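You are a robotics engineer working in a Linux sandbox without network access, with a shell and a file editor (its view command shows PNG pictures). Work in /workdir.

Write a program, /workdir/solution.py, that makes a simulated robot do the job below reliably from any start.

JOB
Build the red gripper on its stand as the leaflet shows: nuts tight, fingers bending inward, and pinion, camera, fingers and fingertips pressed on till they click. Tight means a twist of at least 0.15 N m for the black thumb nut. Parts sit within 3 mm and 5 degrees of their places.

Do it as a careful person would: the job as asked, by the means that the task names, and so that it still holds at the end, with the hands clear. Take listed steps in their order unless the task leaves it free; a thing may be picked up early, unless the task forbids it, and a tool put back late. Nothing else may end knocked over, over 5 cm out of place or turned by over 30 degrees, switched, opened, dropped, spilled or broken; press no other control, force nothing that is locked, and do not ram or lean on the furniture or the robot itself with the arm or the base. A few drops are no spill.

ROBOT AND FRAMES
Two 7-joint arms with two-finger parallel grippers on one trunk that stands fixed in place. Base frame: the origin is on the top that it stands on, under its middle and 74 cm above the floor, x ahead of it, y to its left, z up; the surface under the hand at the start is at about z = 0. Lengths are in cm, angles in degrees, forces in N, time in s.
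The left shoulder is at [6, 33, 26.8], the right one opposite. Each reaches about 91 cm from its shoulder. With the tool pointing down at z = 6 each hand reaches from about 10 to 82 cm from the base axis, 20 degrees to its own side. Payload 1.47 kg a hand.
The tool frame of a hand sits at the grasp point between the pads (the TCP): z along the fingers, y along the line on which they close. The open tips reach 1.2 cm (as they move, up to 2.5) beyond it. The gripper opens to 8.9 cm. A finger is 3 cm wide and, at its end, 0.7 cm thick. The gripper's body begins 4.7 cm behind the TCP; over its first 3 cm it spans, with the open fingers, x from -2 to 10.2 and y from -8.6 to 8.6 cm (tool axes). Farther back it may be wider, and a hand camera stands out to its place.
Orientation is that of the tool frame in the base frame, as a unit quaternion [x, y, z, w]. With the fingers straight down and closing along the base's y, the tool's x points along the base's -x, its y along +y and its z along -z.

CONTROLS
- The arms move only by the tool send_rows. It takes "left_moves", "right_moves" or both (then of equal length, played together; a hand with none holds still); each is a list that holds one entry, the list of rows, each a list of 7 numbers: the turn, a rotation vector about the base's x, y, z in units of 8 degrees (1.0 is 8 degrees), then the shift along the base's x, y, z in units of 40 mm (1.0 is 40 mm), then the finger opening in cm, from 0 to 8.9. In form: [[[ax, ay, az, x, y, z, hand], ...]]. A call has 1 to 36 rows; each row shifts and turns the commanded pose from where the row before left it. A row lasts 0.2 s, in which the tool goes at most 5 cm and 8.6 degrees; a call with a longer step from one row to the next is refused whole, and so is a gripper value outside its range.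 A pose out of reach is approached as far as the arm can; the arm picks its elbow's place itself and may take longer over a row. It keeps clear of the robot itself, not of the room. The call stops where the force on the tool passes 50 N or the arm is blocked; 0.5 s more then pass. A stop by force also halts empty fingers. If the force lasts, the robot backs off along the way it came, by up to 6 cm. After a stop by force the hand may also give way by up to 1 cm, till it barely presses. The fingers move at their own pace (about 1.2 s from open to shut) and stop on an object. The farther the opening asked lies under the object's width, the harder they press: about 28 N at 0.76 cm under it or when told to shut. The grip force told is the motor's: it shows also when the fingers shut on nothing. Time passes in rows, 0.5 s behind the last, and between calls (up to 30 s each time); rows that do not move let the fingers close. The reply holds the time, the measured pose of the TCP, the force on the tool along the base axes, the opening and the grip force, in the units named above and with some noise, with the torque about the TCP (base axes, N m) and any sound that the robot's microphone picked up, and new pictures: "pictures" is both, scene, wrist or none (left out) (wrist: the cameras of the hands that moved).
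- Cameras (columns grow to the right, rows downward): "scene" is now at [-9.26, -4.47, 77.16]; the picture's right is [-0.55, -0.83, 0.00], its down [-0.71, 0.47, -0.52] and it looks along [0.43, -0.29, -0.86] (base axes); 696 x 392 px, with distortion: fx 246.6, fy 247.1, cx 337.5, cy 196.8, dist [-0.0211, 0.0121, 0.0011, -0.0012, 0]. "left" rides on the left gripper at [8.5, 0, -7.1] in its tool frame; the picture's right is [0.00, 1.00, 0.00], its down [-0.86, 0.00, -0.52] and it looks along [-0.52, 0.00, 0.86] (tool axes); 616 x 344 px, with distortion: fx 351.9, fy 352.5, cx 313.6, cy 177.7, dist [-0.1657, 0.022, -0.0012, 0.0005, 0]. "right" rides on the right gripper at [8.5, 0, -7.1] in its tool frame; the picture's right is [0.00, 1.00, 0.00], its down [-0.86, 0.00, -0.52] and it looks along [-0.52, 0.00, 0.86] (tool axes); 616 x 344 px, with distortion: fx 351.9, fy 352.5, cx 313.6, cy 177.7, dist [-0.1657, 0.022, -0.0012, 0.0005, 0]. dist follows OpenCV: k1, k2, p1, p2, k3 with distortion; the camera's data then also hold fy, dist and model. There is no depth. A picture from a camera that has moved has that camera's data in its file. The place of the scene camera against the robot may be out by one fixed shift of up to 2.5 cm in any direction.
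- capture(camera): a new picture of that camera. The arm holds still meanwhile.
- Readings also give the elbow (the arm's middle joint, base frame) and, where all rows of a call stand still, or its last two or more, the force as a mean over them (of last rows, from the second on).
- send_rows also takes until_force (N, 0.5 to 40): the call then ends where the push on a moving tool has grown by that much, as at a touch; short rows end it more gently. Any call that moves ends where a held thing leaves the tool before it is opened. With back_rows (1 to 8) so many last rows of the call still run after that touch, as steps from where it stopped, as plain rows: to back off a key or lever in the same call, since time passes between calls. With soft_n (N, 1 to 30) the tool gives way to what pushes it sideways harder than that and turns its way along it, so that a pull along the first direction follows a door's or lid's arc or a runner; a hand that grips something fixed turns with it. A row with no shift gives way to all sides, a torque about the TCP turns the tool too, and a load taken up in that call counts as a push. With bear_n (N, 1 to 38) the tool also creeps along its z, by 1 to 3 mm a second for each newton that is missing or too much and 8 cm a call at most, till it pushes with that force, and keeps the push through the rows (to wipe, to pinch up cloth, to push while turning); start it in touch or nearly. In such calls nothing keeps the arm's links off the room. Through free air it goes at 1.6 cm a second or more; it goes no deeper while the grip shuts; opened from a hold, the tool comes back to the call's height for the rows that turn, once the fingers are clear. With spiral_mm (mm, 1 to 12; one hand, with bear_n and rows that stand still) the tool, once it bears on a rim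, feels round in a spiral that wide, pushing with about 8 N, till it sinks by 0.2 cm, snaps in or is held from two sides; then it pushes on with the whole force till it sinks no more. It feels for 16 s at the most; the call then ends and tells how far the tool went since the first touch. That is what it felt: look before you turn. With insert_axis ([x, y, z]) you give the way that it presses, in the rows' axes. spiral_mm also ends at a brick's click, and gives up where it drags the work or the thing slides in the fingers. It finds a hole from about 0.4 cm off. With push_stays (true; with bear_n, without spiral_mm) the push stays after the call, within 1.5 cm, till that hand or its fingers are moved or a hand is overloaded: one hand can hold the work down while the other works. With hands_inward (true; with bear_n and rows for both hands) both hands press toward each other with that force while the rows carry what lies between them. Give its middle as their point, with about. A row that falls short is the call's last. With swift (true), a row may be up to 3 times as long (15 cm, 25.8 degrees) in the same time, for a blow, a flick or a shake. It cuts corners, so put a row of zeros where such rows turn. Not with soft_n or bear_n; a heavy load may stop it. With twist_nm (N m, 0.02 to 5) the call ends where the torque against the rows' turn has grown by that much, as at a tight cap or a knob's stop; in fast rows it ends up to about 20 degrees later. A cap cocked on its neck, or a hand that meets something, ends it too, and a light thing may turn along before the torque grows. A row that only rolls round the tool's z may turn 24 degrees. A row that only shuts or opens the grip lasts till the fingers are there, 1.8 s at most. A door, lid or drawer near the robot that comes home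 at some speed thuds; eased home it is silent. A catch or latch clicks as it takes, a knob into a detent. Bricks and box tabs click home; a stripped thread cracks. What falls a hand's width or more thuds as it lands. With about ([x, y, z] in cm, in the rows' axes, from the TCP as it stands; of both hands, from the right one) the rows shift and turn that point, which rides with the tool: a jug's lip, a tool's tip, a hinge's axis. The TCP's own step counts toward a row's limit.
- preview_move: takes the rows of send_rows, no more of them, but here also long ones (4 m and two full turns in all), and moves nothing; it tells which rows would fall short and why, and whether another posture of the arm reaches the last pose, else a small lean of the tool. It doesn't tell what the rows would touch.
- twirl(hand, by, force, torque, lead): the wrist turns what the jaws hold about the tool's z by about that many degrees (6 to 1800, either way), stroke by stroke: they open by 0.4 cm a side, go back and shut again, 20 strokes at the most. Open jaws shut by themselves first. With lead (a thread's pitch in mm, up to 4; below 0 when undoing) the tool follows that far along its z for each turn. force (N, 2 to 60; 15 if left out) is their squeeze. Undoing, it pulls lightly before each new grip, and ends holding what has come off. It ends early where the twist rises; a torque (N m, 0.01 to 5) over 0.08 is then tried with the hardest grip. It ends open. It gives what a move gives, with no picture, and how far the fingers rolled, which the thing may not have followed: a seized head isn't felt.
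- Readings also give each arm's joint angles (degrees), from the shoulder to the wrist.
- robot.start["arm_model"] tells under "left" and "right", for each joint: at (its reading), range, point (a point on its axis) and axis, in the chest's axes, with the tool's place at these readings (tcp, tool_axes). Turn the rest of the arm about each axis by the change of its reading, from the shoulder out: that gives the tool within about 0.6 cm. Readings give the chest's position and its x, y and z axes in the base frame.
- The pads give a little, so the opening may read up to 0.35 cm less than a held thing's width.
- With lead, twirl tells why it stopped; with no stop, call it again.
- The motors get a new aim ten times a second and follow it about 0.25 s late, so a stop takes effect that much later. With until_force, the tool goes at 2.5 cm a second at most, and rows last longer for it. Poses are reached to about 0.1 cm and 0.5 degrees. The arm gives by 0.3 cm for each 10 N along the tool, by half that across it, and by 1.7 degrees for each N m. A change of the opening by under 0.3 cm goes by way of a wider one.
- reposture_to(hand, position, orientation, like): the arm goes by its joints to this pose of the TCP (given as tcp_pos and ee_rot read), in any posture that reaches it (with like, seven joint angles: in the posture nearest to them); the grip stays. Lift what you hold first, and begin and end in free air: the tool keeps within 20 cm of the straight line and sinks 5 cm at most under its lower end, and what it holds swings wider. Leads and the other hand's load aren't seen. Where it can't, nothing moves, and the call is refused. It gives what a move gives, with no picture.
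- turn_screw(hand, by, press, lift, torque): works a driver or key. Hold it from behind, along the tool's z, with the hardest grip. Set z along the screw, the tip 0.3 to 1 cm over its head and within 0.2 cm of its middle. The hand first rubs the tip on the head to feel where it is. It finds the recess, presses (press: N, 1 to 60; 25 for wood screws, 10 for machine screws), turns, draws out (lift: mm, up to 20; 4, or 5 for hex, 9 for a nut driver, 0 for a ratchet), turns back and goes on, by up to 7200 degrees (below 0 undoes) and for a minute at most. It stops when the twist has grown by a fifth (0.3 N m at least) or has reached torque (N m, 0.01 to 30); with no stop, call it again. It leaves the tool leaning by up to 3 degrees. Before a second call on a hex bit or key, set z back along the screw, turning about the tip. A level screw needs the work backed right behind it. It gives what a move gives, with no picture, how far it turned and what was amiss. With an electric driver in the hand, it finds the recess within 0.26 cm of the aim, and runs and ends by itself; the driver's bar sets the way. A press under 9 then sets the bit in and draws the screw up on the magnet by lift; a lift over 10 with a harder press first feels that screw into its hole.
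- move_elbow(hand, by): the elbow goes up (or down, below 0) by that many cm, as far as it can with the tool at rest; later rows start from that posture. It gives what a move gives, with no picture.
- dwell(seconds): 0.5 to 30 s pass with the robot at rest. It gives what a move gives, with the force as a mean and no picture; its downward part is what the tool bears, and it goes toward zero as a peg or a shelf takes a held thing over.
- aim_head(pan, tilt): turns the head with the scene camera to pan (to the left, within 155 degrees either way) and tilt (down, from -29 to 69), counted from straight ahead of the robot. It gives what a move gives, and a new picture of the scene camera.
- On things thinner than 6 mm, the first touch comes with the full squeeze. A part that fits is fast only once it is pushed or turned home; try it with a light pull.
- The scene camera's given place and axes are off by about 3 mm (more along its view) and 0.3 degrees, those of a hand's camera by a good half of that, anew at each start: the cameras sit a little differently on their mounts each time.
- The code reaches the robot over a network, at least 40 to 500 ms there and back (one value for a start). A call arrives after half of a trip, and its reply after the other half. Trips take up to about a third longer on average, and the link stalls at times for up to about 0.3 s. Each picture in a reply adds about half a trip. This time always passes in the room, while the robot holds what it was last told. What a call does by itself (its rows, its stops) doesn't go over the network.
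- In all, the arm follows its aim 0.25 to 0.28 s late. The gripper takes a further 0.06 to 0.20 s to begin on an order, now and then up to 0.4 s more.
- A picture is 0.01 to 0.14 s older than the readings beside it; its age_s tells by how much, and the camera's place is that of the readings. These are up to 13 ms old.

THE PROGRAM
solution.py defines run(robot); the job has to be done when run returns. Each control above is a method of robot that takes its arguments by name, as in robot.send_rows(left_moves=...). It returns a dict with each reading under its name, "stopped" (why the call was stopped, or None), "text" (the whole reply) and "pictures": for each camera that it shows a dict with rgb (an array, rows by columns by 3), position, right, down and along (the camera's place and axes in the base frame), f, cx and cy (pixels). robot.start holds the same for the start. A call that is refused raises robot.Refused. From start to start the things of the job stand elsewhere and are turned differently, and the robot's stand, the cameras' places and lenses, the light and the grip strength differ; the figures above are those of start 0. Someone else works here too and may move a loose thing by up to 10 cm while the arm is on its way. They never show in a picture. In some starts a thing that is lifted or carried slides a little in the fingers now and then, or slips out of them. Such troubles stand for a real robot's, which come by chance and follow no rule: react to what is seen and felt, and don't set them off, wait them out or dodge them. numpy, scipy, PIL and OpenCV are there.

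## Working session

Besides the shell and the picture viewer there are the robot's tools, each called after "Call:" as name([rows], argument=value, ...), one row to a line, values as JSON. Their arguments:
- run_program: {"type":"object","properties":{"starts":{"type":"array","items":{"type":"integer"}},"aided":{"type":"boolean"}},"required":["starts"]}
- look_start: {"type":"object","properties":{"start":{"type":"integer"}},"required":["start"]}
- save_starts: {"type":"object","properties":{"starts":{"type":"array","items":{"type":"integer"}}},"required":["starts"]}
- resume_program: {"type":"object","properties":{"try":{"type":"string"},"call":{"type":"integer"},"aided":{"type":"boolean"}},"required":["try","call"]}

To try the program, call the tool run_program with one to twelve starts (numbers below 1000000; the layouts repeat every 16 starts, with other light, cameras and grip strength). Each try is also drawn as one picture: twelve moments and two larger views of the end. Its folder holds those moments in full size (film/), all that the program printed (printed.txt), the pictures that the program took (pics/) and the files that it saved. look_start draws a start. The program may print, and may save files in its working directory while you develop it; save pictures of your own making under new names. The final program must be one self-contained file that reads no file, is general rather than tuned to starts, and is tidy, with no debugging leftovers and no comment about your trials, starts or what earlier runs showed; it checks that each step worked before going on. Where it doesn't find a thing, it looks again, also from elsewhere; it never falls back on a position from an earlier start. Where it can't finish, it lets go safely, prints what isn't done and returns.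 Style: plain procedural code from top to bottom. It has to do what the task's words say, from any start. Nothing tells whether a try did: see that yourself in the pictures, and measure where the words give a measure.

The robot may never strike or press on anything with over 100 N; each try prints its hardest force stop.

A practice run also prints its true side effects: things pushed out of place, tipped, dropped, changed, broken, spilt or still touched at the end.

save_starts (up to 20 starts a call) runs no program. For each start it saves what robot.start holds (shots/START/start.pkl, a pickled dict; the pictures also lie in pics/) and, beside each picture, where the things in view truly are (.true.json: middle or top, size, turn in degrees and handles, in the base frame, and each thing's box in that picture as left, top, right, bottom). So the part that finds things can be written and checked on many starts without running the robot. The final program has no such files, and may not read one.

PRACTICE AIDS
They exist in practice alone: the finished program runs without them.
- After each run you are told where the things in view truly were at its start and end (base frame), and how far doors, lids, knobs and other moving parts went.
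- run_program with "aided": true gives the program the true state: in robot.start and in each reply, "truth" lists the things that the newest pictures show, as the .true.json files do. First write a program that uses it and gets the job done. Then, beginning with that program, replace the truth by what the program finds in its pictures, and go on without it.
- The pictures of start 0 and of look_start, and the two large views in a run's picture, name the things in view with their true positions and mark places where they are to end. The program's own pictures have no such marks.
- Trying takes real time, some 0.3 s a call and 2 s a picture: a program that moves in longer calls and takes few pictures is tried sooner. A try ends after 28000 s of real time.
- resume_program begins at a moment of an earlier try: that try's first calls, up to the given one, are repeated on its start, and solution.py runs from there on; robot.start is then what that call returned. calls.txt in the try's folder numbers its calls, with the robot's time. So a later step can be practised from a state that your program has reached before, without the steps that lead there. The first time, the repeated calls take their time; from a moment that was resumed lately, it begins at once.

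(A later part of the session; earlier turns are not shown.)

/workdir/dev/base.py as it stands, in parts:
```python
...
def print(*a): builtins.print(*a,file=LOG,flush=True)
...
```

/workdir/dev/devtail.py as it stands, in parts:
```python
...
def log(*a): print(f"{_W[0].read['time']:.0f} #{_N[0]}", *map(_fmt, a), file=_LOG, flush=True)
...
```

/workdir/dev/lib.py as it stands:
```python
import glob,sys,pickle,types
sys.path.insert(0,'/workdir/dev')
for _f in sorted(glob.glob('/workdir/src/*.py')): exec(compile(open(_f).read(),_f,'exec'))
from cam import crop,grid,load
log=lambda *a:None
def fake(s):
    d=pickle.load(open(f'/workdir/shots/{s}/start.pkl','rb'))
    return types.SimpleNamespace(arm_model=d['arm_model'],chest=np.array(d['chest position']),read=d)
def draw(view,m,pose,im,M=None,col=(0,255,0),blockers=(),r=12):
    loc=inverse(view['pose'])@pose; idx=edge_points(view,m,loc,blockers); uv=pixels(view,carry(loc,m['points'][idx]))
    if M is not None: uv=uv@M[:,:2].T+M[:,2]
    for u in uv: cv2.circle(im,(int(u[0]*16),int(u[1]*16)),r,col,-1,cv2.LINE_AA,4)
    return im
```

View /workdir/v/a.png

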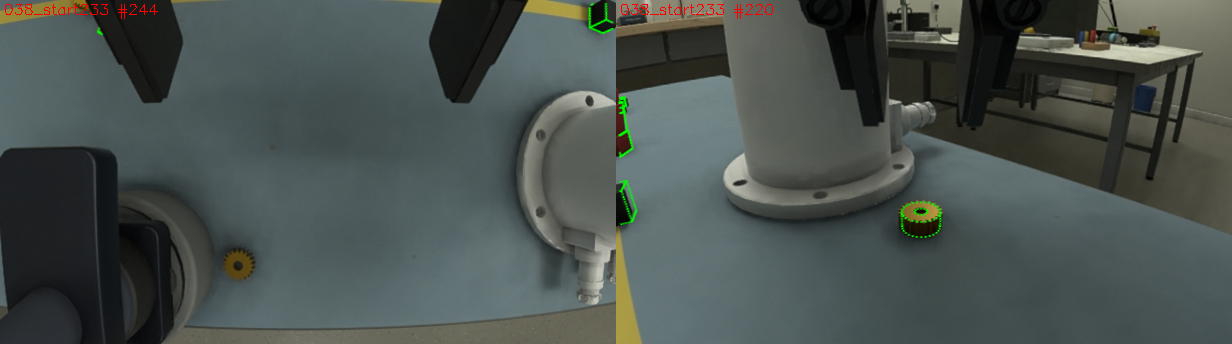

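```bash
cd /workdir && sed -n 1,40p src/40_kin.py; sed -n 66,200p src/40_kin.py; cat src/45_move.py | sed -n 25,140p; sed -n 120,200p src/47_travel.py
```

```text
# ---------------------------------------------------------------- the robot's body and the room for it

SHOULDERS = {"left": np.array([6.0, 33.0]), "right": np.array([6.0, -33.0])}
OTHER = {"left": "right", "right": "left"}
DOWN = np.diag([-1.0, 1.0, -1.0, 1.0])
MOUNT = nudge((8.5, 0, -7.1), (0, -31.07, 0)) @ frame(yaw=90)
WIDE = 8.9
# Ways to hold the arm, with their costs: elbow up; elbow to a side; wrist turned over, which reaches near the shoulder.
STYLES = [((0, 5, 0, 120, 0, 55, 180), 0), ((30, -15, -45, 160, -40, 35, 205), 4), ((20, -5, -35, 160, 150, -25, 0), 6),
          ((-30, -15, 45, 160, 40, 35, 155), 7), ((-20, -5, 35, 160, -150, -25, 0), 9)]


def tip_reach(opening):
    """How far the fingertips stand out beyond the TCP; the fingers swing on 5.5 cm links."""
    return np.sqrt(5.5 ** 2 - (opening / 2 - 0.9) ** 2) - 2.98


def finger_solids(opening):
    y, tip = opening / 2, tip_reach(opening)
    return [faces(prism(side * outline, z0, z1)) for side in (1, -1) for outline, z0, z1 in (
        (rectangle(-1.6, 1.6, y, y + 0.7), tip - 4.1, tip), (rectangle(-0.9, 0.9, y, y + 1.25), tip - 4.1, tip - 0.9),
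        (rectangle(-1.6, 1.6, y, y + 2.5), -7, tip - 3.7))]


def hand_balls(opening):
    """The hand as balls (x, y, z, radius) in the tool frame."""
    y, tip = opening / 2, tip_reach(opening)
    elbow = np.array([np.interp(opening, [0, 2, 5, WIDE], [4.4, 5.3, 6.5, 7.8]),
                      np.interp(opening, [0, 2, 5, WIDE], [-4.1, -4.4, -5.0, -6.7])])
    half = [(x, y + 0.32, tip - up, 0.32) for x in (-1.25, -0.62, 0, 0.62, 1.25) for up in (0.32, 0.9, 1.6, 2.4, 3.2)]
    half += [(x, y + 0.6, tip - up, 0.6) for x in (-0.35, 0.35) for up in (1.5, 2.3, 3.1)]
    half += [(x, y + 1.0, tip - 4.4, 0.85) for x in (-0.75, 0.75)]
    half += [(0, *(elbow + share * ([y + 1.1, tip - 4.4] - elbow)), 0.95) for share in (0, 0.3, 0.6)]
    half += [(x, side, -6.0, 1.45) for x in (-0.9, 0.6, 2.2) for side in (0, 2, 4)]
    half += [(0.2, 1.8, z, 3.8) for z in (-8.5, -11.5, -14.5)]
    half = np.array(half)
    boom = [(9.4, 0, -8.3, 2.2), (7, 0, -10, 1.2), (5, 0, -11.2, 1.2), (-4.2, 0, -9, 2), (-4.2, 0, -11, 2)]
    return np.vstack([half, half * [1, -1, 1, 1], boom])


        axes.append(turned @ axis)
        turned = turned @ (np.eye(3) + np.sin(turn)[:, None, None] * cross
                           + (1 - np.cos(turn))[:, None, None] * (cross @ cross))
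        shift = points[-1] - turned @ point
    poses = np.tile(np.eye(4), (len(turns), 1, 1))
    poses[:, :3, :3] = turned @ np.array(model["tool_axes"]).T
    poses[:, :3, 3] = turned @ model["tcp"] + shift
    return poses, np.stack(points, 1), np.stack(axes, 1)


def postures(w, hand, poses, style=STYLES[0][0], seed=None):
    """Joint angles for these tool poses, and how far each set keeps off the limits (below 0: out of reach)."""
    poses = np.array(poses).reshape(-1, 4, 4)
    side = 1 if hand == "right" else -1
    if seed is None:
        out = poses[:, :2, 3] - 20 * poses[:, :2, 2] - SHOULDERS[hand]
        bearing = np.degrees(np.arctan2(out[:, 1], out[:, 0]))
        yaw = np.degrees(np.arctan2(-poses[:, 0, 1], poses[:, 1, 1]))
        angles = np.tile(np.array(style, float), (len(poses), 1))
        angles[:, 0] += side * bearing
        angles[:, 6] += side * (bearing - yaw)
    else:
        angles = np.array(seed, float) + np.zeros((len(poses), 7))
    error = np.ones((len(poses), 6))
    for _ in range(30):
        live = np.flatnonzero(norm(error) > 0.02)
        if not len(live):
            break
        now, points, axes = forward(w, hand, angles[live])
        turn = Rotation.from_matrix(poses[live, :3, :3] @ now[:, :3, :3].transpose(0, 2, 1)).as_rotvec()
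        error[live] = np.c_[poses[live, :3, 3] - now[:, :3, 3], 20 * turn]
        slopes = np.concatenate([np.cross(axes, now[:, None, :3, 3] - points), 20 * axes], 2)
        slopes[:, 2] = 0
        step = np.degrees(slopes @ np.linalg.solve(slopes.transpose(0, 2, 1) @ slopes + np.eye(6), error[live, :, None]))
        angles[live] += step[..., 0] / np.maximum(1, np.abs(step).max(1) / 25)
    if seed is None:
        angles[:, [0, 6]] = wrap(angles[:, [0, 6]])
    limits = np.array(w.arm_model[hand]["range"], float)
    limits[1, 0], limits[3, 0] = -80, 20
    spare = np.minimum(angles - limits[:, 0], limits[:, 1] - angles).min(1)
    return angles, np.where(norm(error) < 0.1, spare, -99.0)


def arm_balls(w, hand, angles):
    poses, points, axes = forward(w, hand, angles)
    shoulder, elbow, wrist, flange = points[:, 1], points[:, 3], points[:, 5], points[:, 6]
    crook = wrist - axes[:, 4] * ((wrist - elbow) * axes[:, 4]).sum(1, keepdims=True)
    balls = [(shoulder + share * (elbow - shoulder), 9.0) for share in (0.4, 0.7, 1)]
    balls += [(crook + share * (wrist - crook), 7.5) for share in (0, 0.25, 0.5, 0.75, 1)]
    balls += [(flange - back * poses[:, :3, 2], 5.0) for back in (3, 7, 11)]
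    return poses, np.stack([np.c_[centre, np.full(len(centre), radius)] for centre, radius in balls], 1)


def gaps(balls, obstacles, cap=4.0):
    """For each row of balls, the least distance to the obstacles."""
    flat = balls.reshape(-1, 4)
    least = np.full(len(flat), cap)
    low, high = flat[:, :3] - flat[:, 3:] - cap, flat[:, :3] + flat[:, 3:] + cap
    lowest, highest = low.min(0), high.max(0)
    for thing in obstacles:
        if (lowest < thing["high"]).all() and (highest > thing["low"]).all():
            near = np.flatnonzero(((low < thing["high"]) & (high > thing["low"])).all(1))
            outside = norm(np.maximum(0, np.maximum(thing["low"] - flat[near, :3], flat[near, :3] - thing["high"])))
            distance = np.maximum(depth_in([thing["planes"]], flat[near, :3]), np.where(outside > 0, outside, -9))
            least[near] = np.minimum(least[near], distance - flat[near, 3])
    return least.reshape(balls.shape[:-1]).min(-1)


def placed_balls(poses, balls):
    centres = np.einsum("nij,bj->nbi", poses[:, :3, :3], balls[:, :3]) + poses[:, None, :3, 3]
    return np.concatenate([centres, np.broadcast_to(balls[:, 3:], centres.shape[:2] + (1,))], 2)


def resting(w, hand):
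    """The angles at which this arm waits while the other works."""
    return w.rest.get(hand, w.read[hand + "_joint angles"])


def room_for_arm(w, hand, angles, obstacles):
    """The least distance from the arm's links to the obstacles and the other arm, and from the hand to its upper arm."""
    poses, balls = arm_balls(w, hand, angles)
    other = arm_balls(w, OTHER[hand], resting(w, OTHER[hand]))[1][0]
    between = norm(balls[:, :, None, :3] - other[:, :3]) - balls[:, :, None, 3] - other[:, 3]
    body, shoulder = placed_balls(poses, hand_balls(3)[hand_balls(3)[:, 3] > 1.9]), np.array([*SHOULDERS[hand], 26.8])
    upper, offsets = balls[:, 2:3, :3] - shoulder, body[..., :3] - shoulder
    along = np.clip((offsets * upper).sum(2) / (upper * upper).sum(2), 0, 1)
    folded = (norm(offsets - along[..., None] * upper) - body[..., 3]).min(1) - 7.8 - 2.5 * (np.atleast_2d(angles)[:, 2] > 15)
    return np.min([gaps(balls[:, 1:], obstacles), between.min((1, 2)), folded], axis=0)


def column_room(balls):
    """For each row of balls, the least distance to the zones round the arms' columns that the robot keeps its hands out of."""
    heights, radii = balls[..., 2], balls[..., 3]
    zones = [((0, 0), 0, np.where(radii > 0.7, 7.6, 6.3)), ((1.8, 0), 5, np.where(radii > 1.9, 6.4, 6.95))]
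    return np.min([np.hypot(norm(balls[..., :2] - shoulder - shift), heights - np.clip(heights, bottom, 28)) - radii - reach
                   for shoulder, (shift, bottom, reach) in product(SHOULDERS.values(), zones)], axis=(0, -1))


def room_for_hand(w, hand, poses, balls, obstacles):
    """The least distance from these balls of the hand to the obstacles, the other arm, the columns and the bench."""
    placed = placed_balls(np.array(poses).reshape(-1, 4, 4), balls)
    pose, links = arm_balls(w, OTHER[hand], resting(w, OTHER[hand]))
    least, big = np.minimum(gaps(placed, obstacles), column_room(placed)), placed[:, balls[:, 3] > 0.9]
    for ball in np.vstack([links[0], np.r_[carry(pose[0], [2, 0, -7]), 11.0]]):
        least = np.minimum(least, (norm(big[..., :3] - ball[:3]) - big[..., 3] - ball[3]).min(1))
    return np.minimum(least, (big[..., 2] - big[..., 3]).min(1))

def opening_of(w, hand):
    return w.read[hand + "_gripper_width"]


def raised(pose, height):
    return frame(z=height) @ pose


def between(start, end, share):
    pose = nudge(turn=share * turn_between(start, end)) @ start
    pose[:3, 3] = start[:3, 3] + share * (end[:3, 3] - start[:3, 3])
    return pose


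def play(w, hand, poses, **options):
    """Sends one row for each of these poses of the tool, and keeps track of the pose that the robot then aims at."""
    legs = list(zip([w.aim[hand], *poses], poses))
    rows = np.array([[*turn_between(a, b) / 8, *(b[:3, 3] - a[:3, 3]) / 4, w.grip[hand]] for a, b in legs])
    reply = order(w, "send_rows", **{hand + "_moves": [rows.tolist()]}, **options)
    w.aim[hand] = tool(w, hand) if reply["stopped"] or "out of reach" in reply["text"] or "bear_n" in options else poses[-1]
    if "row's line" in (reply["stopped"] or ""):
        passed = [between(a, b, share) for a, b in legs for share in np.linspace(0, 1, 12)]
        w.aim[hand] = min(passed, key=lambda pose: norm(pose[:3, 3] - tool(w, hand)[:3, 3]))
    return reply


def eased(length, pace):
    """Shares of a way, for rows that go at most pace cm each and that ease in and out."""
    count = int(np.clip(np.ceil(length / pace * 1.6), 2, 30))
    return (1 - np.cos(np.linspace(0, np.pi, count + 1)[1:])) / 2


def glide(w, hand, goal, pace=2.0, **options):
    start = w.aim[hand]
    length = max(norm(goal[:3, 3] - start[:3, 3]), norm(turn_between(start, goal)) / 2.5)
    return play(w, hand, [between(start, goal, share) for share in eased(length, pace)], **options)


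def set_grip(w, hand, opening):
    w.grip[hand] = float(np.clip(opening, 0, WIDE))
    return play(w, hand, [w.aim[hand]])


def jump(w, hand, pose, angles):
    """One move by the joints; False if the robot refuses it or stops short."""
    try:
        reply = order(w, "reposture_to", hand=hand, position=list(map(float, pose[:3, 3] - offset_of(w, hand))),
                      orientation=list(map(float, Rotation.from_matrix(pose[:3, :3]).as_quat())),
                      like=list(map(float, angles)))
    except w.robot.Refused:
        return False
    w.aim[hand] = tool(w, hand) if reply["stopped"] else pose
    return not reply["stopped"]


def look(w, hand):
    view = make_view(order(w, "capture", camera=hand)["pictures"][hand], w.correction[hand])
    view.update(hand=hand, tool=view["told"] @ inverse(MOUNT),
                blockers=[(finger_solids(opening_of(w, hand)), inverse(MOUNT @ w.correction[hand]))])
    w.offsets[hand].append(view["tool"][:3, 3] - w.read[hand + "_tcp_pos"])
    return view


def overview(w, picture):
    """A picture of the head's camera, with the arms that stand in its way as balls."""
    arms = [[*arm_balls(w, hand, joints(w, hand))[1][0], [*carry(tool(w, hand), [2, 0, -7]), 11], [*SHOULDERS[hand], 27, 9]]
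            for hand in OTHER]
    return dict(make_view(picture, np.eye(4)), arms=np.vstack(arms))
    w.shunned.append((hand, angles))
    return False


def park(w, hand):
    """Takes the arm as far from the middle of the bench as the room allows."""
    side = 1 if hand == "left" else -1
    poses = np.array([frame(*SHOULDERS[hand], height, side * bearing) @ frame(radius, 0, 0, 180) @ DOWN
                      for bearing in range(-60, 101, 10) for height, radius in ((36, 31), (36, 46), (56, 27), (56, 38))])
    angles, spare = postures(w, hand, poses)
    free = np.flatnonzero((spare > 3) & (room_at(w, hand, angles, hand_balls(WIDE), w.fixed) > 3.5))
    centres = np.concatenate([arm_balls(w, hand, angles)[1][:, 2:, :3], poses[:, None, :3, 3]], 1)
    merit = sum(norm(centres - probe).min(1) for probe in ([32, side * 15, 22], [12, 0, 45])) - 0.1 * poses[:, 2, 3]
    parked = any(travel(w, hand, poses[k], angles[k]) for k in sorted(free, key=lambda k: -merit[k])[:24:2])
    w.rest[hand] = joints(w, hand)
    return parked


def use_arm(w, hand):
    """Gets the other arm out of the way."""
    if w.busy != hand:
        park(w, OTHER[hand])
    w.busy = hand
```

```bash
cd /workdir && sed -n '/STEP 1 /,/STEP 2 /p' runs/038_start241/log.txt | cut -c1-190; sed -n '/STEP 6 /,$p' runs/038_start241/log.txt | cut -c1-190 | head -30; echo; sed -n '/STEP 13 /,$p' runs/038_start242/log.txt | cut -c1-220 | head -90
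```

```text
130 #56 === STEP 1 servo cpu 54.426
130 #56 fetch servo left [ 19.555 -12.484] 0.000 1.091 (0 0 0 0 0) [ 73  18   0 127   0  34  72] True 7.829 4.000
146 #66   seen (([ 19.594 -12.68 ] 1.149 0.731))
152 #67   down False [-0.02   0.042 -0.059]
153 #68   grip 2.190 27.900 (-0.700 -0.700 -1.400)
153 #69   load servo [ 0.043  0.033  0.     0.    -0.     0.177] 0.596
155 #70 bring [29.393 12.944 16.505] [ 41 -13   0 161   0  32 130] 2.312 0.557
157 #72   stand [29.366 11.833 -0.005] [ 0.069 -0.052 -0.005 -0.006 -0.     0.142] 0.817
157 #72   load servo [-0.292  0.    -0.     0.    -0.    -0.   ] 0.399
157 #72 SLID True [  0.4     0.     -0.417  -0.    -35.14    0.   ] 0.727
160 #73 bring [29.338 11.976 16.788] [ 55   9   0 136 -21  67 159] 3.217 0.520
161 #75   stand [29.402 11.917 -0.008] [-0.084  0.036 -0.008 -0.002 -0.    -0.127] 0.865
161 #75   load servo [-0.012  0.     0.    -0.    -0.     0.   ] 0.746
162 #77   stand [29.408 11.923 -0.001] [-0.006  0.006 -0.001 -0.003  0.003 -0.001] 0.853
162 #77   load servo [-0.013  0.     0.    -0.    -0.     0.   ] 0.718
166 #78   sink 4 [ 0.041 -0.135  0.468] (-0.900 0.200 0.200) (-0.020 -0.040 0.010) True 
183 #79   spiral [ 0.101 -0.365  0.228]  (left joints allow a turn about the tool's z of: [340.0, -10.0] the left tool went since the first touch: [-0.01, -0.23, -0.17])
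187 #82   stand [29.405 11.975 -0.006] [-0.052 -0.004 -0.006 -0.001  0.002 -0.059] 0.821
187 #82   built servo [ 0.141  0.05  -0.     0.277] 0.446
187 #82   fastened True True
187 #82 === STEP 2 sleeve cpu 57.991
472 #197 === STEP 6 deck cpu 157.621
472 #197 fetch deck left [38.622 31.422] 0.000 1.222 (0 0 0 0 0) [  3   0   0 158   0  22 -77] True 3.548 4.000
489 #207   seen (([38.502 31.451] 1.255 0.789))
494 #208   down True [ 0.101 -0.001  0.175]
496 #209   grip 3.570 3.300 (-3.500 -0.800 10.600)
500 #211 fetch deck left [38.502 31.451] 0.000 1.255 (0 0 0 0 0) [  3   0   0 159   0  22 -77] True 7.079 4.000
502 #213   seen ()
502 #213 fetch deck left [39.699 36.107] 0.000 1.229 (0 0 15 0 0) [ -10    2    0  155   36   26 -117] True 8.433 2.860
505 #215   seen (([39.664 36.064] 1.212 0.743))
510 #216   down False [-0.004 -0.039  0.132]
512 #217   grip 4.970 27.300 (0.000 0.200 -0.600)
512 #218   load deck [ 0.06   0.034  0.    -0.     0.     0.14 ] 0.643
514 #219 bring [29.49  11.954 15.086] [ 38 -20   0 166  26  28 -74] 1.498 2.075
517 #222   stand [29.425 11.857 -0.001] [ 0.022 -0.035 -0.001 -0.     0.     0.15 ] 0.938
517 #222   load deck [-0.008  0.     0.    -0.     0.    -0.   ] 0.649
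518 #224   stand [29.418 11.866 -0.009] [-0.009 -0.008 -0.009  0.     0.    -0.04 ] 0.891
518 #224   load deck [-0.008 -0.     0.    -0.     0.    -0.   ] 0.683
521 #225   sink 4 [ 0.025 -0.     3.573] (0.000 0.700 -1.000) (0.000 0.000 0.000) True 
525 #226 STOP send_rows stopped in row 2 (left hand): it sank and bears again, or is held from two sides; the commanded pose is now the measured one
525 #226   spiral [-0.045 -0.06   1.273]  (left joints allow a turn about the tool's z of: [170.0, -280.0] the left tool went since the first touch: [-0.07, -0.01, -1.09] stopped in row 2 (l
525 #227   load deck [-0.007  0.     0.    -0.    -0.    -0.   ] 0.688
528 #229   stand [29.386 11.883 -0.001] [-0.016 -0.032 -0.001 -0.     0.     0.052] 0.933
528 #229   load deck [-0.007  0.     0.    -0.    -0.    -0.   ] 0.688
529 #231   stand [29.357 11.88  -0.01 ] [ 0.002 -0.029 -0.01   0.     0.     0.024] 0.850
529 #231   load deck [-0.008  0.     0.    -0.    -0.    -0.   ] 0.696
533 #232   sink 4 [-0.014 -0.015  1.273] (0.300 0.100 -0.500) (-0.010 0.000 -0.030) True 
539 #233 STOP send_rows stopped in row 2 (left hand): it sank and bears again, or is held from two sides; the commanded pose is now the measured one
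539 #233   spiral [0.026 0.095 1.273]  (left joints allow a turn about the tool's z of: [160.0, -280.0] the left tool went since the first touch: [0.0, 0.13, 0.02] stopped in row 2 (left han
539 #234   load deck [-0.024  0.     0.     0.    -0.    -0.   ] 0.469
542 #236 set down deck [36. 30.  0.] 0.000 0.000 [   0   -1    0  156   23   34 -141] -2.979 -14.467

1130 #436 === STEP 13 nut cpu 178.976
1130 #436 fetch nut left [ 24.168 -17.118] 0.000 1.106 (0 0 0 0 0) [ 70  28   0 114   0  38 -17] True 8.257 2.363
1146 #446   seen (([ 24.163 -17.189] 1.179 0.742))
1152 #447   down False [ 0.035  0.011 -0.032]
1154 #448   grip 1.940 27.800 (-0.400 -0.500 0.700)
1154 #449   load nut [ 0.043 -0.012  0.     0.     0.    -0.   ] 0.575
1156 #450 bring [26.109 18.34  16.294] [ 36 -37   0 169   0  49 141] 1.781 0.960
1160 #452   stand [29.207 12.1    0.004] [-0.018  0.005  0.004 -0.001  0.001  0.054] 0.693
1160 #452   load nut [ 0.023  0.    -0.     0.     0.     0.   ] 0.580
1161 #454   stand [29.216 12.052  0.006] [0.048 0.009 0.006 0.    0.002 0.003] 0.716
1161 #454   load nut [ 0.026 -0.    -0.     0.     0.     0.   ] 0.595
1165 #455   sink 4 [-0.019 -0.034  0.506] (0.500 0.700 0.700) (0.020 -0.020 0.000) True 
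1228 #456   twirl [26.118 18.242 11.857] 11.682 ((stops so far: 7, the hardest at 67 N fingers rolled: 1210.0 strokes: 7) {'stopped': None, 'stops so far': '7, the hardest at 67 N', 'fingers rolled': 1210.0, 'strokes': 7
1288 #457   twirl [26.078 18.242 11.617] 11.682 ((stops so far: 7, the hardest at 67 N fingers rolled: 940.0 strokes: 6) {'stopped': None, 'stops so far': '7, the hardest at 67 N', 'fingers rolled': 940.0, 'strokes': 6})
1325 #458 STOP twirl the twist at the wrist rose to the torque asked for
1325 #458   twirl [26.098 18.242 11.357] 11.682 ((stops so far: 7, the hardest at 67 N fingers rolled: 196.0 strokes: 4 stopped: the twist at the wrist rose to the torque asked for) {'stopped': 'the twist at the wrist ro
1327 #461   stand [29.178 12.031  0.006] [ 0.02  -0.038  0.006 -0.001 -0.001 -0.056] 0.636
1327 #461   built nut [-0.008  0.033 -0.    -0.   ] 0.575
1327 #461   fastened True True
1327 #461 === STEP 14 nut cpu 183.086
1327 #461 fetch nut left [23.507 97.853] 0.000 1.033 (0 0 0 0 0.700) [-75  53   0  70   0  58 -16] True 11.332 0.155
1346 #473   seen ()
1372 #484   peer nut [48.5 10.   0. ] True
1390 #492   likeliest nut ((91 0.650 0.650) (90 0.680 0.680) (105 0.360 0.180) (90 0.350 0.350) (151 0.350 0.290) (180 0.310 0.310) (110 0.310 0.250) (90 0.310 0.310) (8 0.360 0.150) (0 0.410 0.140) (85 0.300 0.300) (90 
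1390 #492   inspected nut [48.532  9.723  0.976] [-0.104 -0.995 -0.   ] 0.681 4
1390 #492 no pick nut [48.634 10.698]
1390 #492 no pick nut [48.634 10.698]
1420 #500   peer nut [24.864 60.046  0.   ] True
1432 #504   peer nut [-4. 16.  1.] True
1432 #504 Traceback (most recent call last): |   File "solution.py", line 2709, in run |     else: _run(robot) |           ~~~~^^^^^^^ |   File "solution.py", line 2664, in run |     build(w, steps) |     ~~~~~^^^^^^^^^^
1432 #504 END
```

```bash
cd /workdir && grep -n "STOP\|LOST\|SLID\|STEP\|REFUSED\|set down\|no pick\|push" runs/038_start242/log.txt | cut -c1-200; grep -h "stops so far" runs/038_start242/texts.txt | head -3 | cut -c1-900
```

```text
1:27 #15 STOP reposture_to stopped (left hand): the force on the tool passed its limit at 50 N (the readings are from after the stop); the commanded pose is now the measured one
2:40 #23 STOP reposture_to stopped (left hand): the force on the tool passed its limit at 50 N (the readings are from after the stop); the commanded pose is now the measured one
3:40 #24 STOP reposture_to stopped (left hand): the force on the tool passed its limit at 50 N (the readings are from after the stop); the commanded pose is now the measured one
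4:42 #25 STOP reposture_to stopped (left hand): the force on the tool passed its limit at 50 N (the readings are from after the stop); the commanded pose is now the measured one
5:43 #26 STOP reposture_to stopped (left hand): the force on the tool passed its limit at 50 N (the readings are from after the stop); the commanded pose is now the measured one
6:44 #27 STOP reposture_to stopped (left hand): the force on the tool passed its limit at 67 N (the readings are from after the stop); the commanded pose is now the measured one
7:46 #28 STOP reposture_to stopped (left hand): the force on the tool passed its limit at 50 N (the readings are from after the stop); the commanded pose is now the measured one
8:77 #48 === STEP 0 driver cpu 62.861
24:148 #73 === STEP 1 servo cpu 65.803
39:186 #95 === STEP 2 sleeve cpu 68.315
51:229 #117 STOP send_rows stopped in row 2 (left hand): it sank and bears again, or is held from two sides; the commanded pose is now the measured one
56:233 #120 === STEP 3 sleeve cpu 71.482
73:291 #149 === STEP 4 sleeve cpu 86.543
91:372 #181 STOP send_rows stopped in row 2 (left hand): it sank and bears again, or is held from two sides; the commanded pose is now the measured one
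96:375 #184 === STEP 5 sleeve cpu 113.082
104:422 #205 set down sleeve [58. 40.  0.] 0.000 0.000 [-18  33   0 106  35  57  48] -2.924 -18.259
106:427 #208 SLID True [ 0.087 -0.     0.1    0.    -0.685  0.   ] 0.627
107:427 #208 set down sleeve [58. 40.  0.] 0.000 0.000 [-18  33   0 106  34  56  49] -2.922 -18.451
121:470 #228 STOP send_rows stopped in row 2 (left hand): it sank and bears again, or is held from two sides; the commanded pose is now the measured one
126:474 #231 === STEP 6 deck cpu 135.098
141:512 #255 === STEP 7 pinion cpu 138.185
158:558 #281 === STEP 8 slider cpu 143.807
185:609 #313 === STEP 9 slider cpu 148.112
192:641 #329 REFUSED reposture_to it found no way there; nothing moved
193:643 #330 REFUSED reposture_to it found no way there; nothing moved
194:643 #330 REFUSED reposture_to it found no way there; nothing moved
195:645 #331 REFUSED reposture_to it found no way there; nothing moved
196:645 #331 REFUSED reposture_to it found no way there; nothing moved
198:647 #332 REFUSED reposture_to it found no way there; nothing moved
203:650 #334 SLID False [-0.143  0.    -0.26  -0.    -5.011  0.   ] 0.580
217:669 #345 === STEP 10 cover cpu 158.206
232:704 #368 === STEP 11 nut cpu 161.397
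239:731 #383 STOP reposture_to stopped (left hand): the held thing left the tool; the commanded pose is now the measured one
240:731 #383 LOST nut [32.508 18.002 15.648]
255:936 #406 STOP twirl the twist at the wrist rose to the torque asked for
260:939 #409 === STEP 12 nut cpu 175.486
272:973 #430 STOP send_rows stopped in row 2 (left hand): it sank and bears again, or is held from two sides; the commanded pose is now the measured one
276:1128 #433 STOP twirl the twist at the wrist rose to the torque asked for
281:1130 #436 === STEP 13 nut cpu 178.976
295:1325 #458 STOP twirl the twist at the wrist rose to the torque asked for
300:1327 #461 === STEP 14 nut cpu 183.086
306:1390 #492 no pick nut [48.634 10.698]
307:1390 #492 no pick nut [48.634 10.698]
15 reposture_to {'hand': 'left'} time: 26.9 | left_tcp_pos: [66.83, 49.04, 33.08] | left_ee_rot: [0.991, 0.023, 0.135, -0.01] | left_wrist_force: [-3.5, 0.1, 0.3] | left_torque: [-0.01, -0.38, 0.01] | left_gripper_width: 8.89 | left_grasp_force: 0.0 | left_joint angles: [-15.4, 17.8, -0.4, 82.1, 3.2, 64.8, -14.1] | left_elbow: [19.51, 36.47, 53.08] | right_tcp_pos: [-1.84, -78.23, 35.99] | right_ee_rot: [-0.643, 0.766, 0.0, 0.001] | right_wrist_force: [0.0, -0.3, 0.8] | right_torque: [0.0, 0.01, 0.02] | right_gripper_width: 8.87 | right_grasp_force: 0.0 | right_joint angles: [-94.7, -3.5, -5.0, 99.2, -0.2, 84.4, 0.4] | right_elbow: [5.35, -36.44, 56.59] | chest position: [-0.02, -0.02, 26.82] | chest axes: [[1.0, -0.0004, 0.0], [0.0004, 1.0, 0.0], [0.0, 0.0, 1.0]] | head pan, tilt: [0.0, 62.0] | stops so far: 1, the hardest at 50 N | stopped (left hand): the force on the tool passed its 
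16 reposture_to {'hand': 'left'} time: 28.9 | left_tcp_pos: [62.1, 33.13, 32.87] | left_ee_rot: [0.988, 0.001, 0.157, -0.002] | left_wrist_force: [0.7, 0.2, -0.4] | left_torque: [0.0, -0.04, -0.01] | left_gripper_width: 8.89 | left_grasp_force: 0.0 | left_joint angles: [-5.1, 1.9, 5.1, 104.0, -0.4, 56.1, 0.3] | left_elbow: [12.21, 33.31, 55.78] | right_tcp_pos: [-1.94, -78.21, 36.0] | right_ee_rot: [-0.643, 0.766, 0.0, 0.001] | right_wrist_force: [-0.1, 0.0, 0.2] | right_torque: [-0.01, 0.01, 0.0] | right_gripper_width: 8.87 | right_grasp_force: 0.0 | right_joint angles: [-94.7, -3.5, -5.1, 99.1, -0.2, 84.4, 0.3] | right_elbow: [5.35, -36.44, 56.59] | chest position: [-0.02, -0.01, 26.82] | chest axes: [[1.0, 0.0, 0.0], [0.0, 1.0, 0.0], [0.0, 0.0, 1.0]] | head pan, tilt: [0.0, 62.0] | stops so far: 1, the hardest at 50 N
18 reposture_to {'hand': 'left'} time: 32.5 | left_tcp_pos: [15.42, -1.85, 32.93] | left_ee_rot: [-0.214, 0.964, -0.034, -0.154] | left_wrist_force: [-0.2, 0.0, -0.6] | left_torque: [-0.01, 0.0, 0.03] | left_gripper_width: 8.89 | left_grasp_force: 0.1 | left_joint angles: [62.2, -23.9, 0.8, 125.2, 18.8, 80.0, -95.5] | left_elbow: [2.61, 39.19, 55.73] | right_tcp_pos: [-1.94, -78.21, 36.0] | right_ee_rot: [-0.643, 0.766, 0.0, 0.001] | right_wrist_force: [-0.3, -0.7, -0.6] | right_torque: [0.02, -0.04, 0.0] | right_gripper_width: 8.87 | right_grasp_force: 0.0 | right_joint angles: [-94.7, -3.5, -5.1, 99.1, -0.2, 84.4, 0.3] | right_elbow: [5.35, -36.44, 56.59] | chest position: [-0.02, -0.01, 26.82] | chest axes: [[1.0, 0.0, 0.0], [0.0, 1.0, 0.0], [0.0, 0.0, 1.0]] | head pan, tilt: [0.0, 62.0] | stops so far: 1, the hardest at 50 N
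```

```bash
cd /workdir && python3 dev/rv.py 038_start241:72,77,82,222; grep -E "^(78|79|80|81) " runs/038_start241/texts.txt | sed 's/right_[^|]*|//g' | cut -c1-900
```

```text
78 send_rows {'until_force': 4} time: 166.1 | left_tcp_pos: [29.31, 12.03, 7.38] | left_ee_rot: [0.677, 0.672, 0.214, -0.212] | left_wrist_force: [-0.9, 0.2, 0.2] | left_torque: [-0.02, -0.04, 0.01] | left_gripper_width: 2.19 | left_grasp_force: 28.0 | left_joint angles: [52.4, 8.6, 2.7, 135.9, -21.5, 67.0, 158.9] | left_elbow: [11.77, 25.1, 55.06] |         left joints allow a turn about the tool's z of: [340.0, -10.0] | chest position: [-0.0, 0.0, 26.79] | chest axes: [[1.0, 0.0, 0.0], [0.0, 1.0, 0.0], [0.0, 0.0, 1.0]] | head pan, tilt: [0.1, 62.0] | stopped in row 16 (left hand): the force on the tool changed by as much as was asked; the commanded pose now lies on the row's line, as far along as the tool got
79 send_rows {'bear_n': 10, 'spiral_mm': 3, 'insert_axis': [0, 0, -1]} time: 183.3 | left_tcp_pos: [29.37, 11.8, 7.14] | left_ee_rot: [0.665, 0.672, 0.234, -0.228] | left_wrist_force: [-3.1, 1.7, 9.3] | left_mean force: [-0.08, -2.07, 7.43] | left_torque: [0.24, 0.13, 0.03] | left_gripper_width: 2.19 | left_grasp_force: 27.9 | left_joint angles: [52.8, 11.6, 3.4, 133.1, -22.3, 70.0, 161.3] | left_elbow: [12.49, 23.91, 54.54] |          left joints allow a turn about the tool's z of: [340.0, -10.0] | the left tool went since the first touch: [-0.01, -0.23, -0.17] | chest position: [-0.0, 0.0, 26.79] | chest axes: [[1.0, 0.0, 0.0001], [0.0, 1.0, 0.0], [-0.0001, 0.0, 1.0]] | head pan, tilt: [0.1, 62.0]
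80 send_rows {} time: 184.7 | left_tcp_pos: [29.34, 11.81, 7.14] | left_ee_rot: [0.665, 0.672, 0.233, -0.229] | left_wrist_force: [0.7, -0.1, -0.5] | left_mean force: [0.1, -0.1, 0.51] | left_torque: [0.02, 0.0, 0.02] | left_gripper_width: 3.33 | left_grasp_force: 0.1 | left_joint angles: [52.8, 11.6, 3.4, 133.1, -22.2, 70.0, 161.2] | left_elbow: [12.49, 23.91, 54.54] |          left joints allow a turn about the tool's z of: [340.0, -10.0] | chest position: [-0.0, 0.0, 26.79] | chest axes: [[1.0, 0.0, 0.0], [0.0, 1.0, 0.0], [0.0, 0.0, 1.0]] | head pan, tilt: [0.1, 62.0]
81 send_rows {} time: 187.3 | left_tcp_pos: [29.49, 11.7, 16.44] | left_ee_rot: [0.666, 0.672, 0.231, -0.226] | left_wrist_force: [-0.1, 0.6, 0.1] | left_torque: [0.01, 0.05, 0.0] | left_gripper_width: 3.33 | left_grasp_force: 0.0 | left_joint angles: [52.5, 0.7, 4.4, 128.9, -19.8, 83.6, 155.6] | left_elbow: [9.07, 28.33, 55.97] |         left joints allow a turn about the tool's z of: [330.0, -10.0] | chest position: [-0.0, 0.0, 26.79] | chest axes: [[1.0, 0.0, 0.0], [0.0, 1.0, 0.0], [0.0, 0.0, 1.0]] | head pan, tilt: [0.1, 62.0]
```

View /workdir/v/a.png

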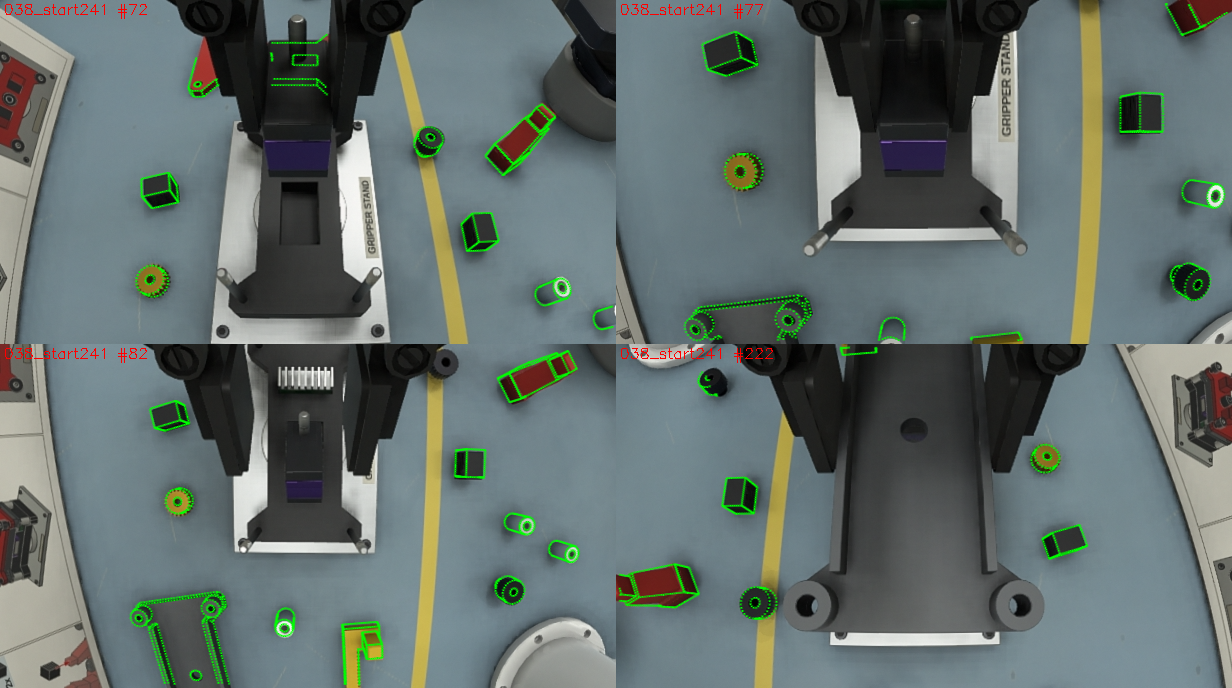

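```bash
cd /workdir && cat > dev/t84.py <<'EOF'
# support of the check after each step, by kind
import glob,re,collections,numpy as np
S=collections.defaultdict(list)
for r in sorted(glob.glob('/workdir/runs/03[168]_*')+glob.glob('/workdir/runs/02[23]_*')):
    L=open(r+'/log.txt').read().split('\n')
    for i,l in enumerate(L):
        if 'fastened' in l and 'built' in L[i-1]:
            m=re.search(r'built (\w+) \[(.*)\] ([\d.]+)',L[i-1]); S[m[1]].append((float(m[3]),r[-12:],m[2]))
for k,v in S.items():
    v.sort(); print(k,len(v),'median',v[len(v)//2][0],[(a,b) for a,b,c in v[:7]])
EOF
python3 dev/t84.py; python3 dev/rv.py 038_start241:84,86,88 038_start242:14,17,30 ; head -32 runs/038_start242/calls.txt | tr '\n' ';'; grep -E "^(12|13|2[0-9]) " runs/038_start242/texts.txt | sed 's/right_[^|]*|//g' | cut -c1-330; cat src/50_bench.py
```

```text
driver 59 median 0.711 [(0.499, '036_start220'), (0.502, '036_start227'), (0.588, '038_start242'), (0.604, '/023_start33'), (0.61, '036_start230'), (0.627, '/022_start31'), (0.635, '/022_start30')]
servo 58 median 0.51 [(0.39, '/023_start47'), (0.396, '038_start240'), (0.406, '/022_start25'), (0.426, '031_start215'), (0.43, '/023_start32'), (0.431, '/023_start38'), (0.436, '/023_start28')]
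sleeve 231 median 0.778 [(0.551, '031_start211'), (0.553, '038_start233'), (0.558, '036_start220'), (0.579, '036_start222'), (0.59, '036_start220'), (0.613, '036_start225'), (0.616, '/023_start28')]
deck 54 median 0.714 [(0.623, '038_start233'), (0.628, '/022_start25'), (0.631, '038_start234'), (0.662, '036_start227'), (0.665, '/023_start36'), (0.669, '036_start224'), (0.671, '031_start209')]
pinion 53 median 0.542 [(0.433, '/022_start30'), (0.473, '038_start234'), (0.489, '/022_start19'), (0.493, '036_start226'), (0.497, '/023_start28'), (0.499, '036_start225'), (0.501, '031_start215')]
slider 106 median 0.724 [(0.516, '036_start224'), (0.61, '/022_start31'), (0.619, '036_start224'), (0.623, '031_start209'), (0.63, '/022_start17'), (0.63, '036_start227'), (0.63, '036_start228')]
cover 52 median 0.77 [(0.645, '/023_start28'), (0.681, '/022_start25'), (0.684, '038_start234'), (0.693, '/023_start29'), (0.695, '/022_start31'), (0.696, '036_start227'), (0.704, '038_start240')]
nut 207 median 0.657 [(0.528, '/022_start21'), (0.53, '/022_start25'), (0.549, '031_start213'), (0.564, '038_start234'), (0.565, '/022_start18'), (0.575, '038_start242'), (0.585, '036_start224')]
camera 51 median 0.681 [(0.613, '038_start239'), (0.635, '/022_start20'), (0.642, '038_start234'), (0.643, '036_start222'), (0.648, '/023_start33'), (0.649, '036_start227'), (0.649, '038_start238')]
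finger 102 median 0.532 [(0.368, '/022_start25'), (0.383, '/022_start31'), (0.401, '/022_start27'), (0.404, '/022_start19'), (0.408, '/023_start28'), (0.419, '036_start227'), (0.421, '036_start220')]
fingertip 99 median 0.721 [(0.537, '/022_start24'), (0.577, '/022_start30'), (0.607, '/023_start33'), (0.613, '031_start219'), (0.62, '/022_start19'), (0.627, '/022_start20'), (0.63, '/022_start17')]
1 1.7 s aim_head;2 4.2 s aim_head;3 6.0 s aim_head;4 10.7 s reposture_to;5 13.0 s reposture_to;6 14.7 s reposture_to;7 14.8 s capture;8 17.6 s reposture_to;9 17.7 s capture;10 20.4 s reposture_to;11 20.4 s capture;12 22.5 s reposture_to;13 22.5 s capture;14 25.3 s reposture_to;15 26.9 s reposture_to;16 28.9 s reposture_to;17 29.0 s capture;18 32.5 s reposture_to;19 32.6 s capture;20 34.8 s reposture_to;21 37.6 s reposture_to;22 37.6 s capture;23 39.5 s reposture_to;24 40.5 s reposture_to;25 41.8 s reposture_to;26 43.0 s reposture_to;27 44.3 s reposture_to;28 45.6 s reposture_to;29 48.8 s reposture_to;30 48.8 s capture;31 51.4 s reposture_to;32 51.4 s capture;12 reposture_to {'hand': 'left'} time: 22.5 | left_tcp_pos: [6.23, 78.86, 32.99] | left_ee_rot: [0.984, 0.084, 0.155, -0.014] | left_wrist_force: [0.0, 0.0, -0.1] | left_torque: [0.0, 0.01, 0.0] | left_gripper_width: 8.89 | left_grasp_force: 0.1 | left_joint angles: [-98.9, -5.5, 0.3, 108.1, 18.4, 77.5, -92.8] | left_elbow: [5.9
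20 reposture_to {'hand': 'left'} time: 34.8 | left_tcp_pos: [57.19, 28.2, 34.67] | left_ee_rot: [0.913, -0.394, 0.098, 0.042] | left_wrist_force: [1.2, -0.5, -0.5] | left_torque: [-0.01, 0.02, -0.01] | left_gripper_width: 8.89 | left_grasp_force: 0.2 | left_joint angles: [5.7, -0.4, -4.0, 100.6, 9.1, 71.4, -47.3] | left_elbow: [
21 reposture_to {'hand': 'left'} time: 37.6 | left_tcp_pos: [39.24, 90.05, 32.97] | left_ee_rot: [0.856, 0.493, 0.136, -0.079] | left_wrist_force: [-0.5, 1.1, 0.2] | left_torque: [0.01, -0.02, 0.01] | left_gripper_width: 8.89 | left_grasp_force: 0.0 | left_joint angles: [-60.4, 22.5, 0.9, 76.6, -0.5, 62.8, 0.4] | left_elbow: [13
23 reposture_to {'hand': 'left'} time: 39.5 | left_tcp_pos: [67.59, 56.76, 33.1] | left_ee_rot: [0.968, 0.19, 0.159, -0.026] | left_wrist_force: [-1.0, 0.1, 0.4] | left_torque: [-0.06, -0.01, -0.04] | left_gripper_width: 8.89 | left_grasp_force: 0.0 | left_joint angles: [-21.7, 22.2, 0.7, 77.0, 0.0, 62.3, 1.0] | left_elbow: [20.
24 reposture_to {'hand': 'left'} time: 40.5 | left_tcp_pos: [68.01, 55.04, 32.92] | left_ee_rot: [0.966, 0.19, 0.175, -0.017] | left_wrist_force: [-0.6, -1.2, -1.3] | left_torque: [0.05, -0.01, 0.03] | left_gripper_width: 8.89 | left_grasp_force: 0.0 | left_joint angles: [-20.9, 20.1, 1.2, 81.1, 0.8, 58.5, 2.1] | left_elbow: [20
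25 reposture_to {'hand': 'left'} time: 41.8 | left_tcp_pos: [68.32, 54.27, 32.96] | left_ee_rot: [0.97, 0.146, 0.192, 0.004] | left_wrist_force: [-0.8, -1.0, -0.5] | left_torque: [0.06, -0.12, 0.04] | left_gripper_width: 8.89 | left_grasp_force: 0.0 | left_joint angles: [-22.2, 19.1, 2.4, 83.2, 4.7, 56.1, -4.8] | left_elbow: [19
26 reposture_to {'hand': 'left'} time: 43.0 | left_tcp_pos: [68.15, 51.87, 33.16] | left_ee_rot: [0.978, 0.081, 0.191, 0.013] | left_wrist_force: [-1.5, -2.0, 0.1] | left_torque: [0.19, -0.22, -0.02] | left_gripper_width: 8.89 | left_grasp_force: 0.1 | left_joint angles: [-21.1, 17.6, 2.6, 84.8, 6.9, 56.7, -12.0] | left_elbow: [
27 reposture_to {'hand': 'left'} time: 44.3 | left_tcp_pos: [68.83, 48.87, 31.69] | left_ee_rot: [0.959, 0.193, 0.201, 0.048] | left_wrist_force: [0.5, -5.6, -7.4] | left_torque: [0.47, -0.2, 0.18] | left_gripper_width: 8.89 | left_grasp_force: 0.1 | left_joint angles: [-18.2, 15.9, 2.1, 90.2, 8.6, 51.3, 2.4] | left_elbow: [18.5
28 reposture_to {'hand': 'left'} time: 45.6 | left_tcp_pos: [68.73, 45.27, 33.19] | left_ee_rot: [0.957, 0.219, 0.188, 0.041] | left_wrist_force: [0.4, 0.3, -0.2] | left_torque: [-0.03, -0.04, 0.01] | left_gripper_width: 8.89 | left_grasp_force: 0.1 | left_joint angles: [-14.0, 14.9, 1.8, 88.6, 5.0, 54.9, 11.4] | left_elbow: [18
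29 reposture_to {'hand': 'left'} time: 48.8 | left_tcp_pos: [45.91, 9.99, 32.95] | left_ee_rot: [0.896, 0.417, 0.141, -0.066] | left_wrist_force: [-0.1, 0.1, 0.5] | left_torque: [0.0, 0.0, 0.03] | left_gripper_width: 8.89 | left_grasp_force: 0.1 | left_joint angles: [35.1, -4.9, 3.5, 107.5, -18.1, 77.7, 92.5] | left_elbow: [8.08
# ---------------------------------------------------------------- the bench, the wall and the leaflets

def shades(rgb, blur):
    """Brightness and two colour differences, all as logarithms."""
    red, green, blue = np.moveaxis(np.log(cv2.GaussianBlur(rgb.astype(np.float32), (0, 0), blur) + 8), -1, 0)
    return np.dstack([(red + green + blue) / 3, blue - red, green - (red + blue) / 2])


def find_bench(w):
    """The bench's frame (y toward the wall) and its bounds, from the head's camera."""
    pictures = [w.robot.start["pictures"]["scene"]]
    pictures += [order(w, "aim_head", pan=pan, tilt=62)["pictures"]["scene"] for pan in (60, -60, 0)]
    w.overviews = [overview(w, picture) for picture in pictures]
    grid = np.dstack([*np.mgrid[-70:131, -140:141], np.zeros((201, 281))])
    front = (norm(grid - [15, 0, 0]) < 25) & (grid[..., 0] > 3)
    spots = [project(view, grid) for view in w.overviews]
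    seen = [in_picture(view, at) & (carry(inverse(view["pose"]), grid)[..., 2] > 20) for view, at in zip(w.overviews, spots)]
    maps = [sample(shades(view["rgb"], 1.2), at) for view, at in zip(w.overviews, spots)]
    near = np.vstack([shade[front & inside] for shade, inside in zip(maps, seen)])
    colour = np.median(near[near[:, 1] > np.percentile(near[:, 1], 55)], axis=0)
    w.bench_shade = {None: colour}
    votes = sum(inside * np.where((np.abs(shade - colour) < [0.55, 0.11, 0.05]).all(-1), 1, -0.6)
                for shade, inside in zip(maps, seen))
    top = cv2.morphologyEx(np.uint8(votes > 0), cv2.MORPH_OPEN, np.ones((3, 3), np.uint8))
    labels, stats = cv2.connectedComponentsWithStats(cv2.dilate(top, np.ones((5, 5), np.uint8)))[1:3]
    points = grid[(top > 0) & (stats[labels, cv2.CC_STAT_AREA] > 500)]
    points = points + np.random.default_rng(0).uniform(-0.5, 0.5, points.shape)
    yaws = np.arange(-170, -10, 0.5)
    rows = [np.histogram(points @ frame(yaw=yaw)[:3, 1], np.arange(-200, 200))[0] for yaw in yaws]
    w.bench = frame(yaw=yaws[(np.diff(rows) ** 2).sum(1).argmax()])
    w.bounds = np.percentile(carry(inverse(w.bench), points)[:, :2], [0.15, 99.85], axis=0)
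    w.fixed.append(obstacle(box(-300, 300, w.bounds[1, 1] - 2, 400, -10, 300), w.bench))


def on_bench(w, points, margin=0.0):
    local = carry(inverse(w.bench), points)[..., :2]
    return ((local > w.bounds[0] + margin) & (local < w.bounds[1] - margin)).all(-1)


def clear_sight(w, view, points):
    """Which of these points the view shows, not hidden by the fingers, the robot or the leaflets."""
    local = carry(inverse(view["pose"]), points)
    shown = in_picture(view, pixels(view, local), 12) & (local[:, 2] > 3) & (np.abs(local[:, :2]).max(1) < 1.3 * local[:, 2])
    for planes, pose in view["blockers"]:
        back = inverse(pose)
        shown[shown] = ~hidden(planes, carry(back, local[shown]), back[:3, 3], 0.5)
    shown[shown] = ~hidden([thing["planes"] for thing in w.fixed], points[shown], view["pose"][:3, 3], 0.5)
    return shown


def viewpoints(w, hand, height, turns):
    """Free poses from which the hand's camera looks steeply down, with the arm's angles."""
    poses = np.array([frame(*SHOULDERS[hand], height, bearing) @ frame(radius, 0, 0, 180 + turn) @ DOWN @ nudge(turn=(0, 18, 0))
                      for bearing in range(-150, 151, 15) for radius in (26, 36, 46, 56, 66) for turn in turns])
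    poses = poses[on_bench(w, poses[:, :3, 3], -12)]
    angles, spare = postures(w, hand, poses)
    poses, angles = poses[spare > 4], angles[spare > 4]
    obstacles = surroundings(w)
    free = np.minimum(gaps(arm_balls(w, hand, angles)[1][:, 1:], obstacles), gaps(placed_balls(poses, hand_balls(WIDE)), obstacles)) > 2.5
    return list(zip(poses[free], angles[free]))


def outlooks(w, hand, height, cells, turns):
    """The hand's viewpoints at this height, each with those of the cells that it shows from above."""
    blank = dict(make_view(w.robot.start["pictures"][hand], np.eye(4)), blockers=[(finger_solids(WIDE), inverse(MOUNT))])
    options = []
    for pose, angles in viewpoints(w, hand, height, turns):
        eye = pose @ MOUNT
        steep = norm(cells[:, :2] - eye[:2, 3]) < 0.9 * eye[2, 3]
        steep[steep] = clear_sight(w, dict(blank, pose=eye), cells[steep])
        options.append((pose, angles, steep))
    return options


def sweep(w, height, cells, turns=(0, 80, -80), enough=8):
    """Looks down on these cells of the bench with both hands, while a view would show enough new ones; yields each view."""
    options = {hand: outlooks(w, hand, height, cells, turns) for hand in OTHER}
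    wanted, hand = np.ones(len(cells), bool), w.busy or "left"
    own = {hand: (norm(cells[:, :2] - SHOULDERS[hand]) < norm(cells[:, :2] - SHOULDERS[OTHER[hand]]) + 10) for hand in OTHER}
    for hand, share in ((hand, own[hand]), (OTHER[hand], True), (hand, True)):
        while options[hand]:
            gains = np.array([(steep & wanted & share).sum() for pose, angles, steep in options[hand]])
            effort = np.array([np.abs((angles - joints(w, hand)) * [1, 1, 1, 1, 1, 1, 0.5]).max() for pose, angles, steep in options[hand]])
            if gains.max() < enough:
                break
            pose, angles, steep = options[hand].pop((gains / (120 + effort) * (gains >= enough)).argmax())
            use_arm(w, hand)
            if travel(w, hand, pose, angles):
                wanted &= ~steep
                yield look(w, hand)


def bench_cells(w):
    """Points 3 cm apart all over that part of the bench which the arms can reach."""
    cells = np.dstack([*np.mgrid[-70:100:3, -110:111:3], np.full((57, 74), 1.0)]).reshape(-1, 3)
    reach = np.min([norm(cells[:, :2] - shoulder) for shoulder in SHOULDERS.values()], axis=0)
    return cells[on_bench(w, cells, 1) & (reach < 76) & (depth_in([thing["planes"] for thing in w.fixed], cells) > 1)]Traceback (most recent call last):
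  File "/workdir/dev/rv.py", line 34, in <module>
    r,ns=a.split(':'); ims+=show(r,map(int,ns.split(',')))
                            ~~~~^^^^^^^^^^^^^^^^^^^^^^^^^^
  File "/workdir/dev/rv.py", line 25, in show
    d=V[n]; v=vw(d); im=v['rgb'][:,:,::-1].copy()
      ~^^^
KeyError: 84
```

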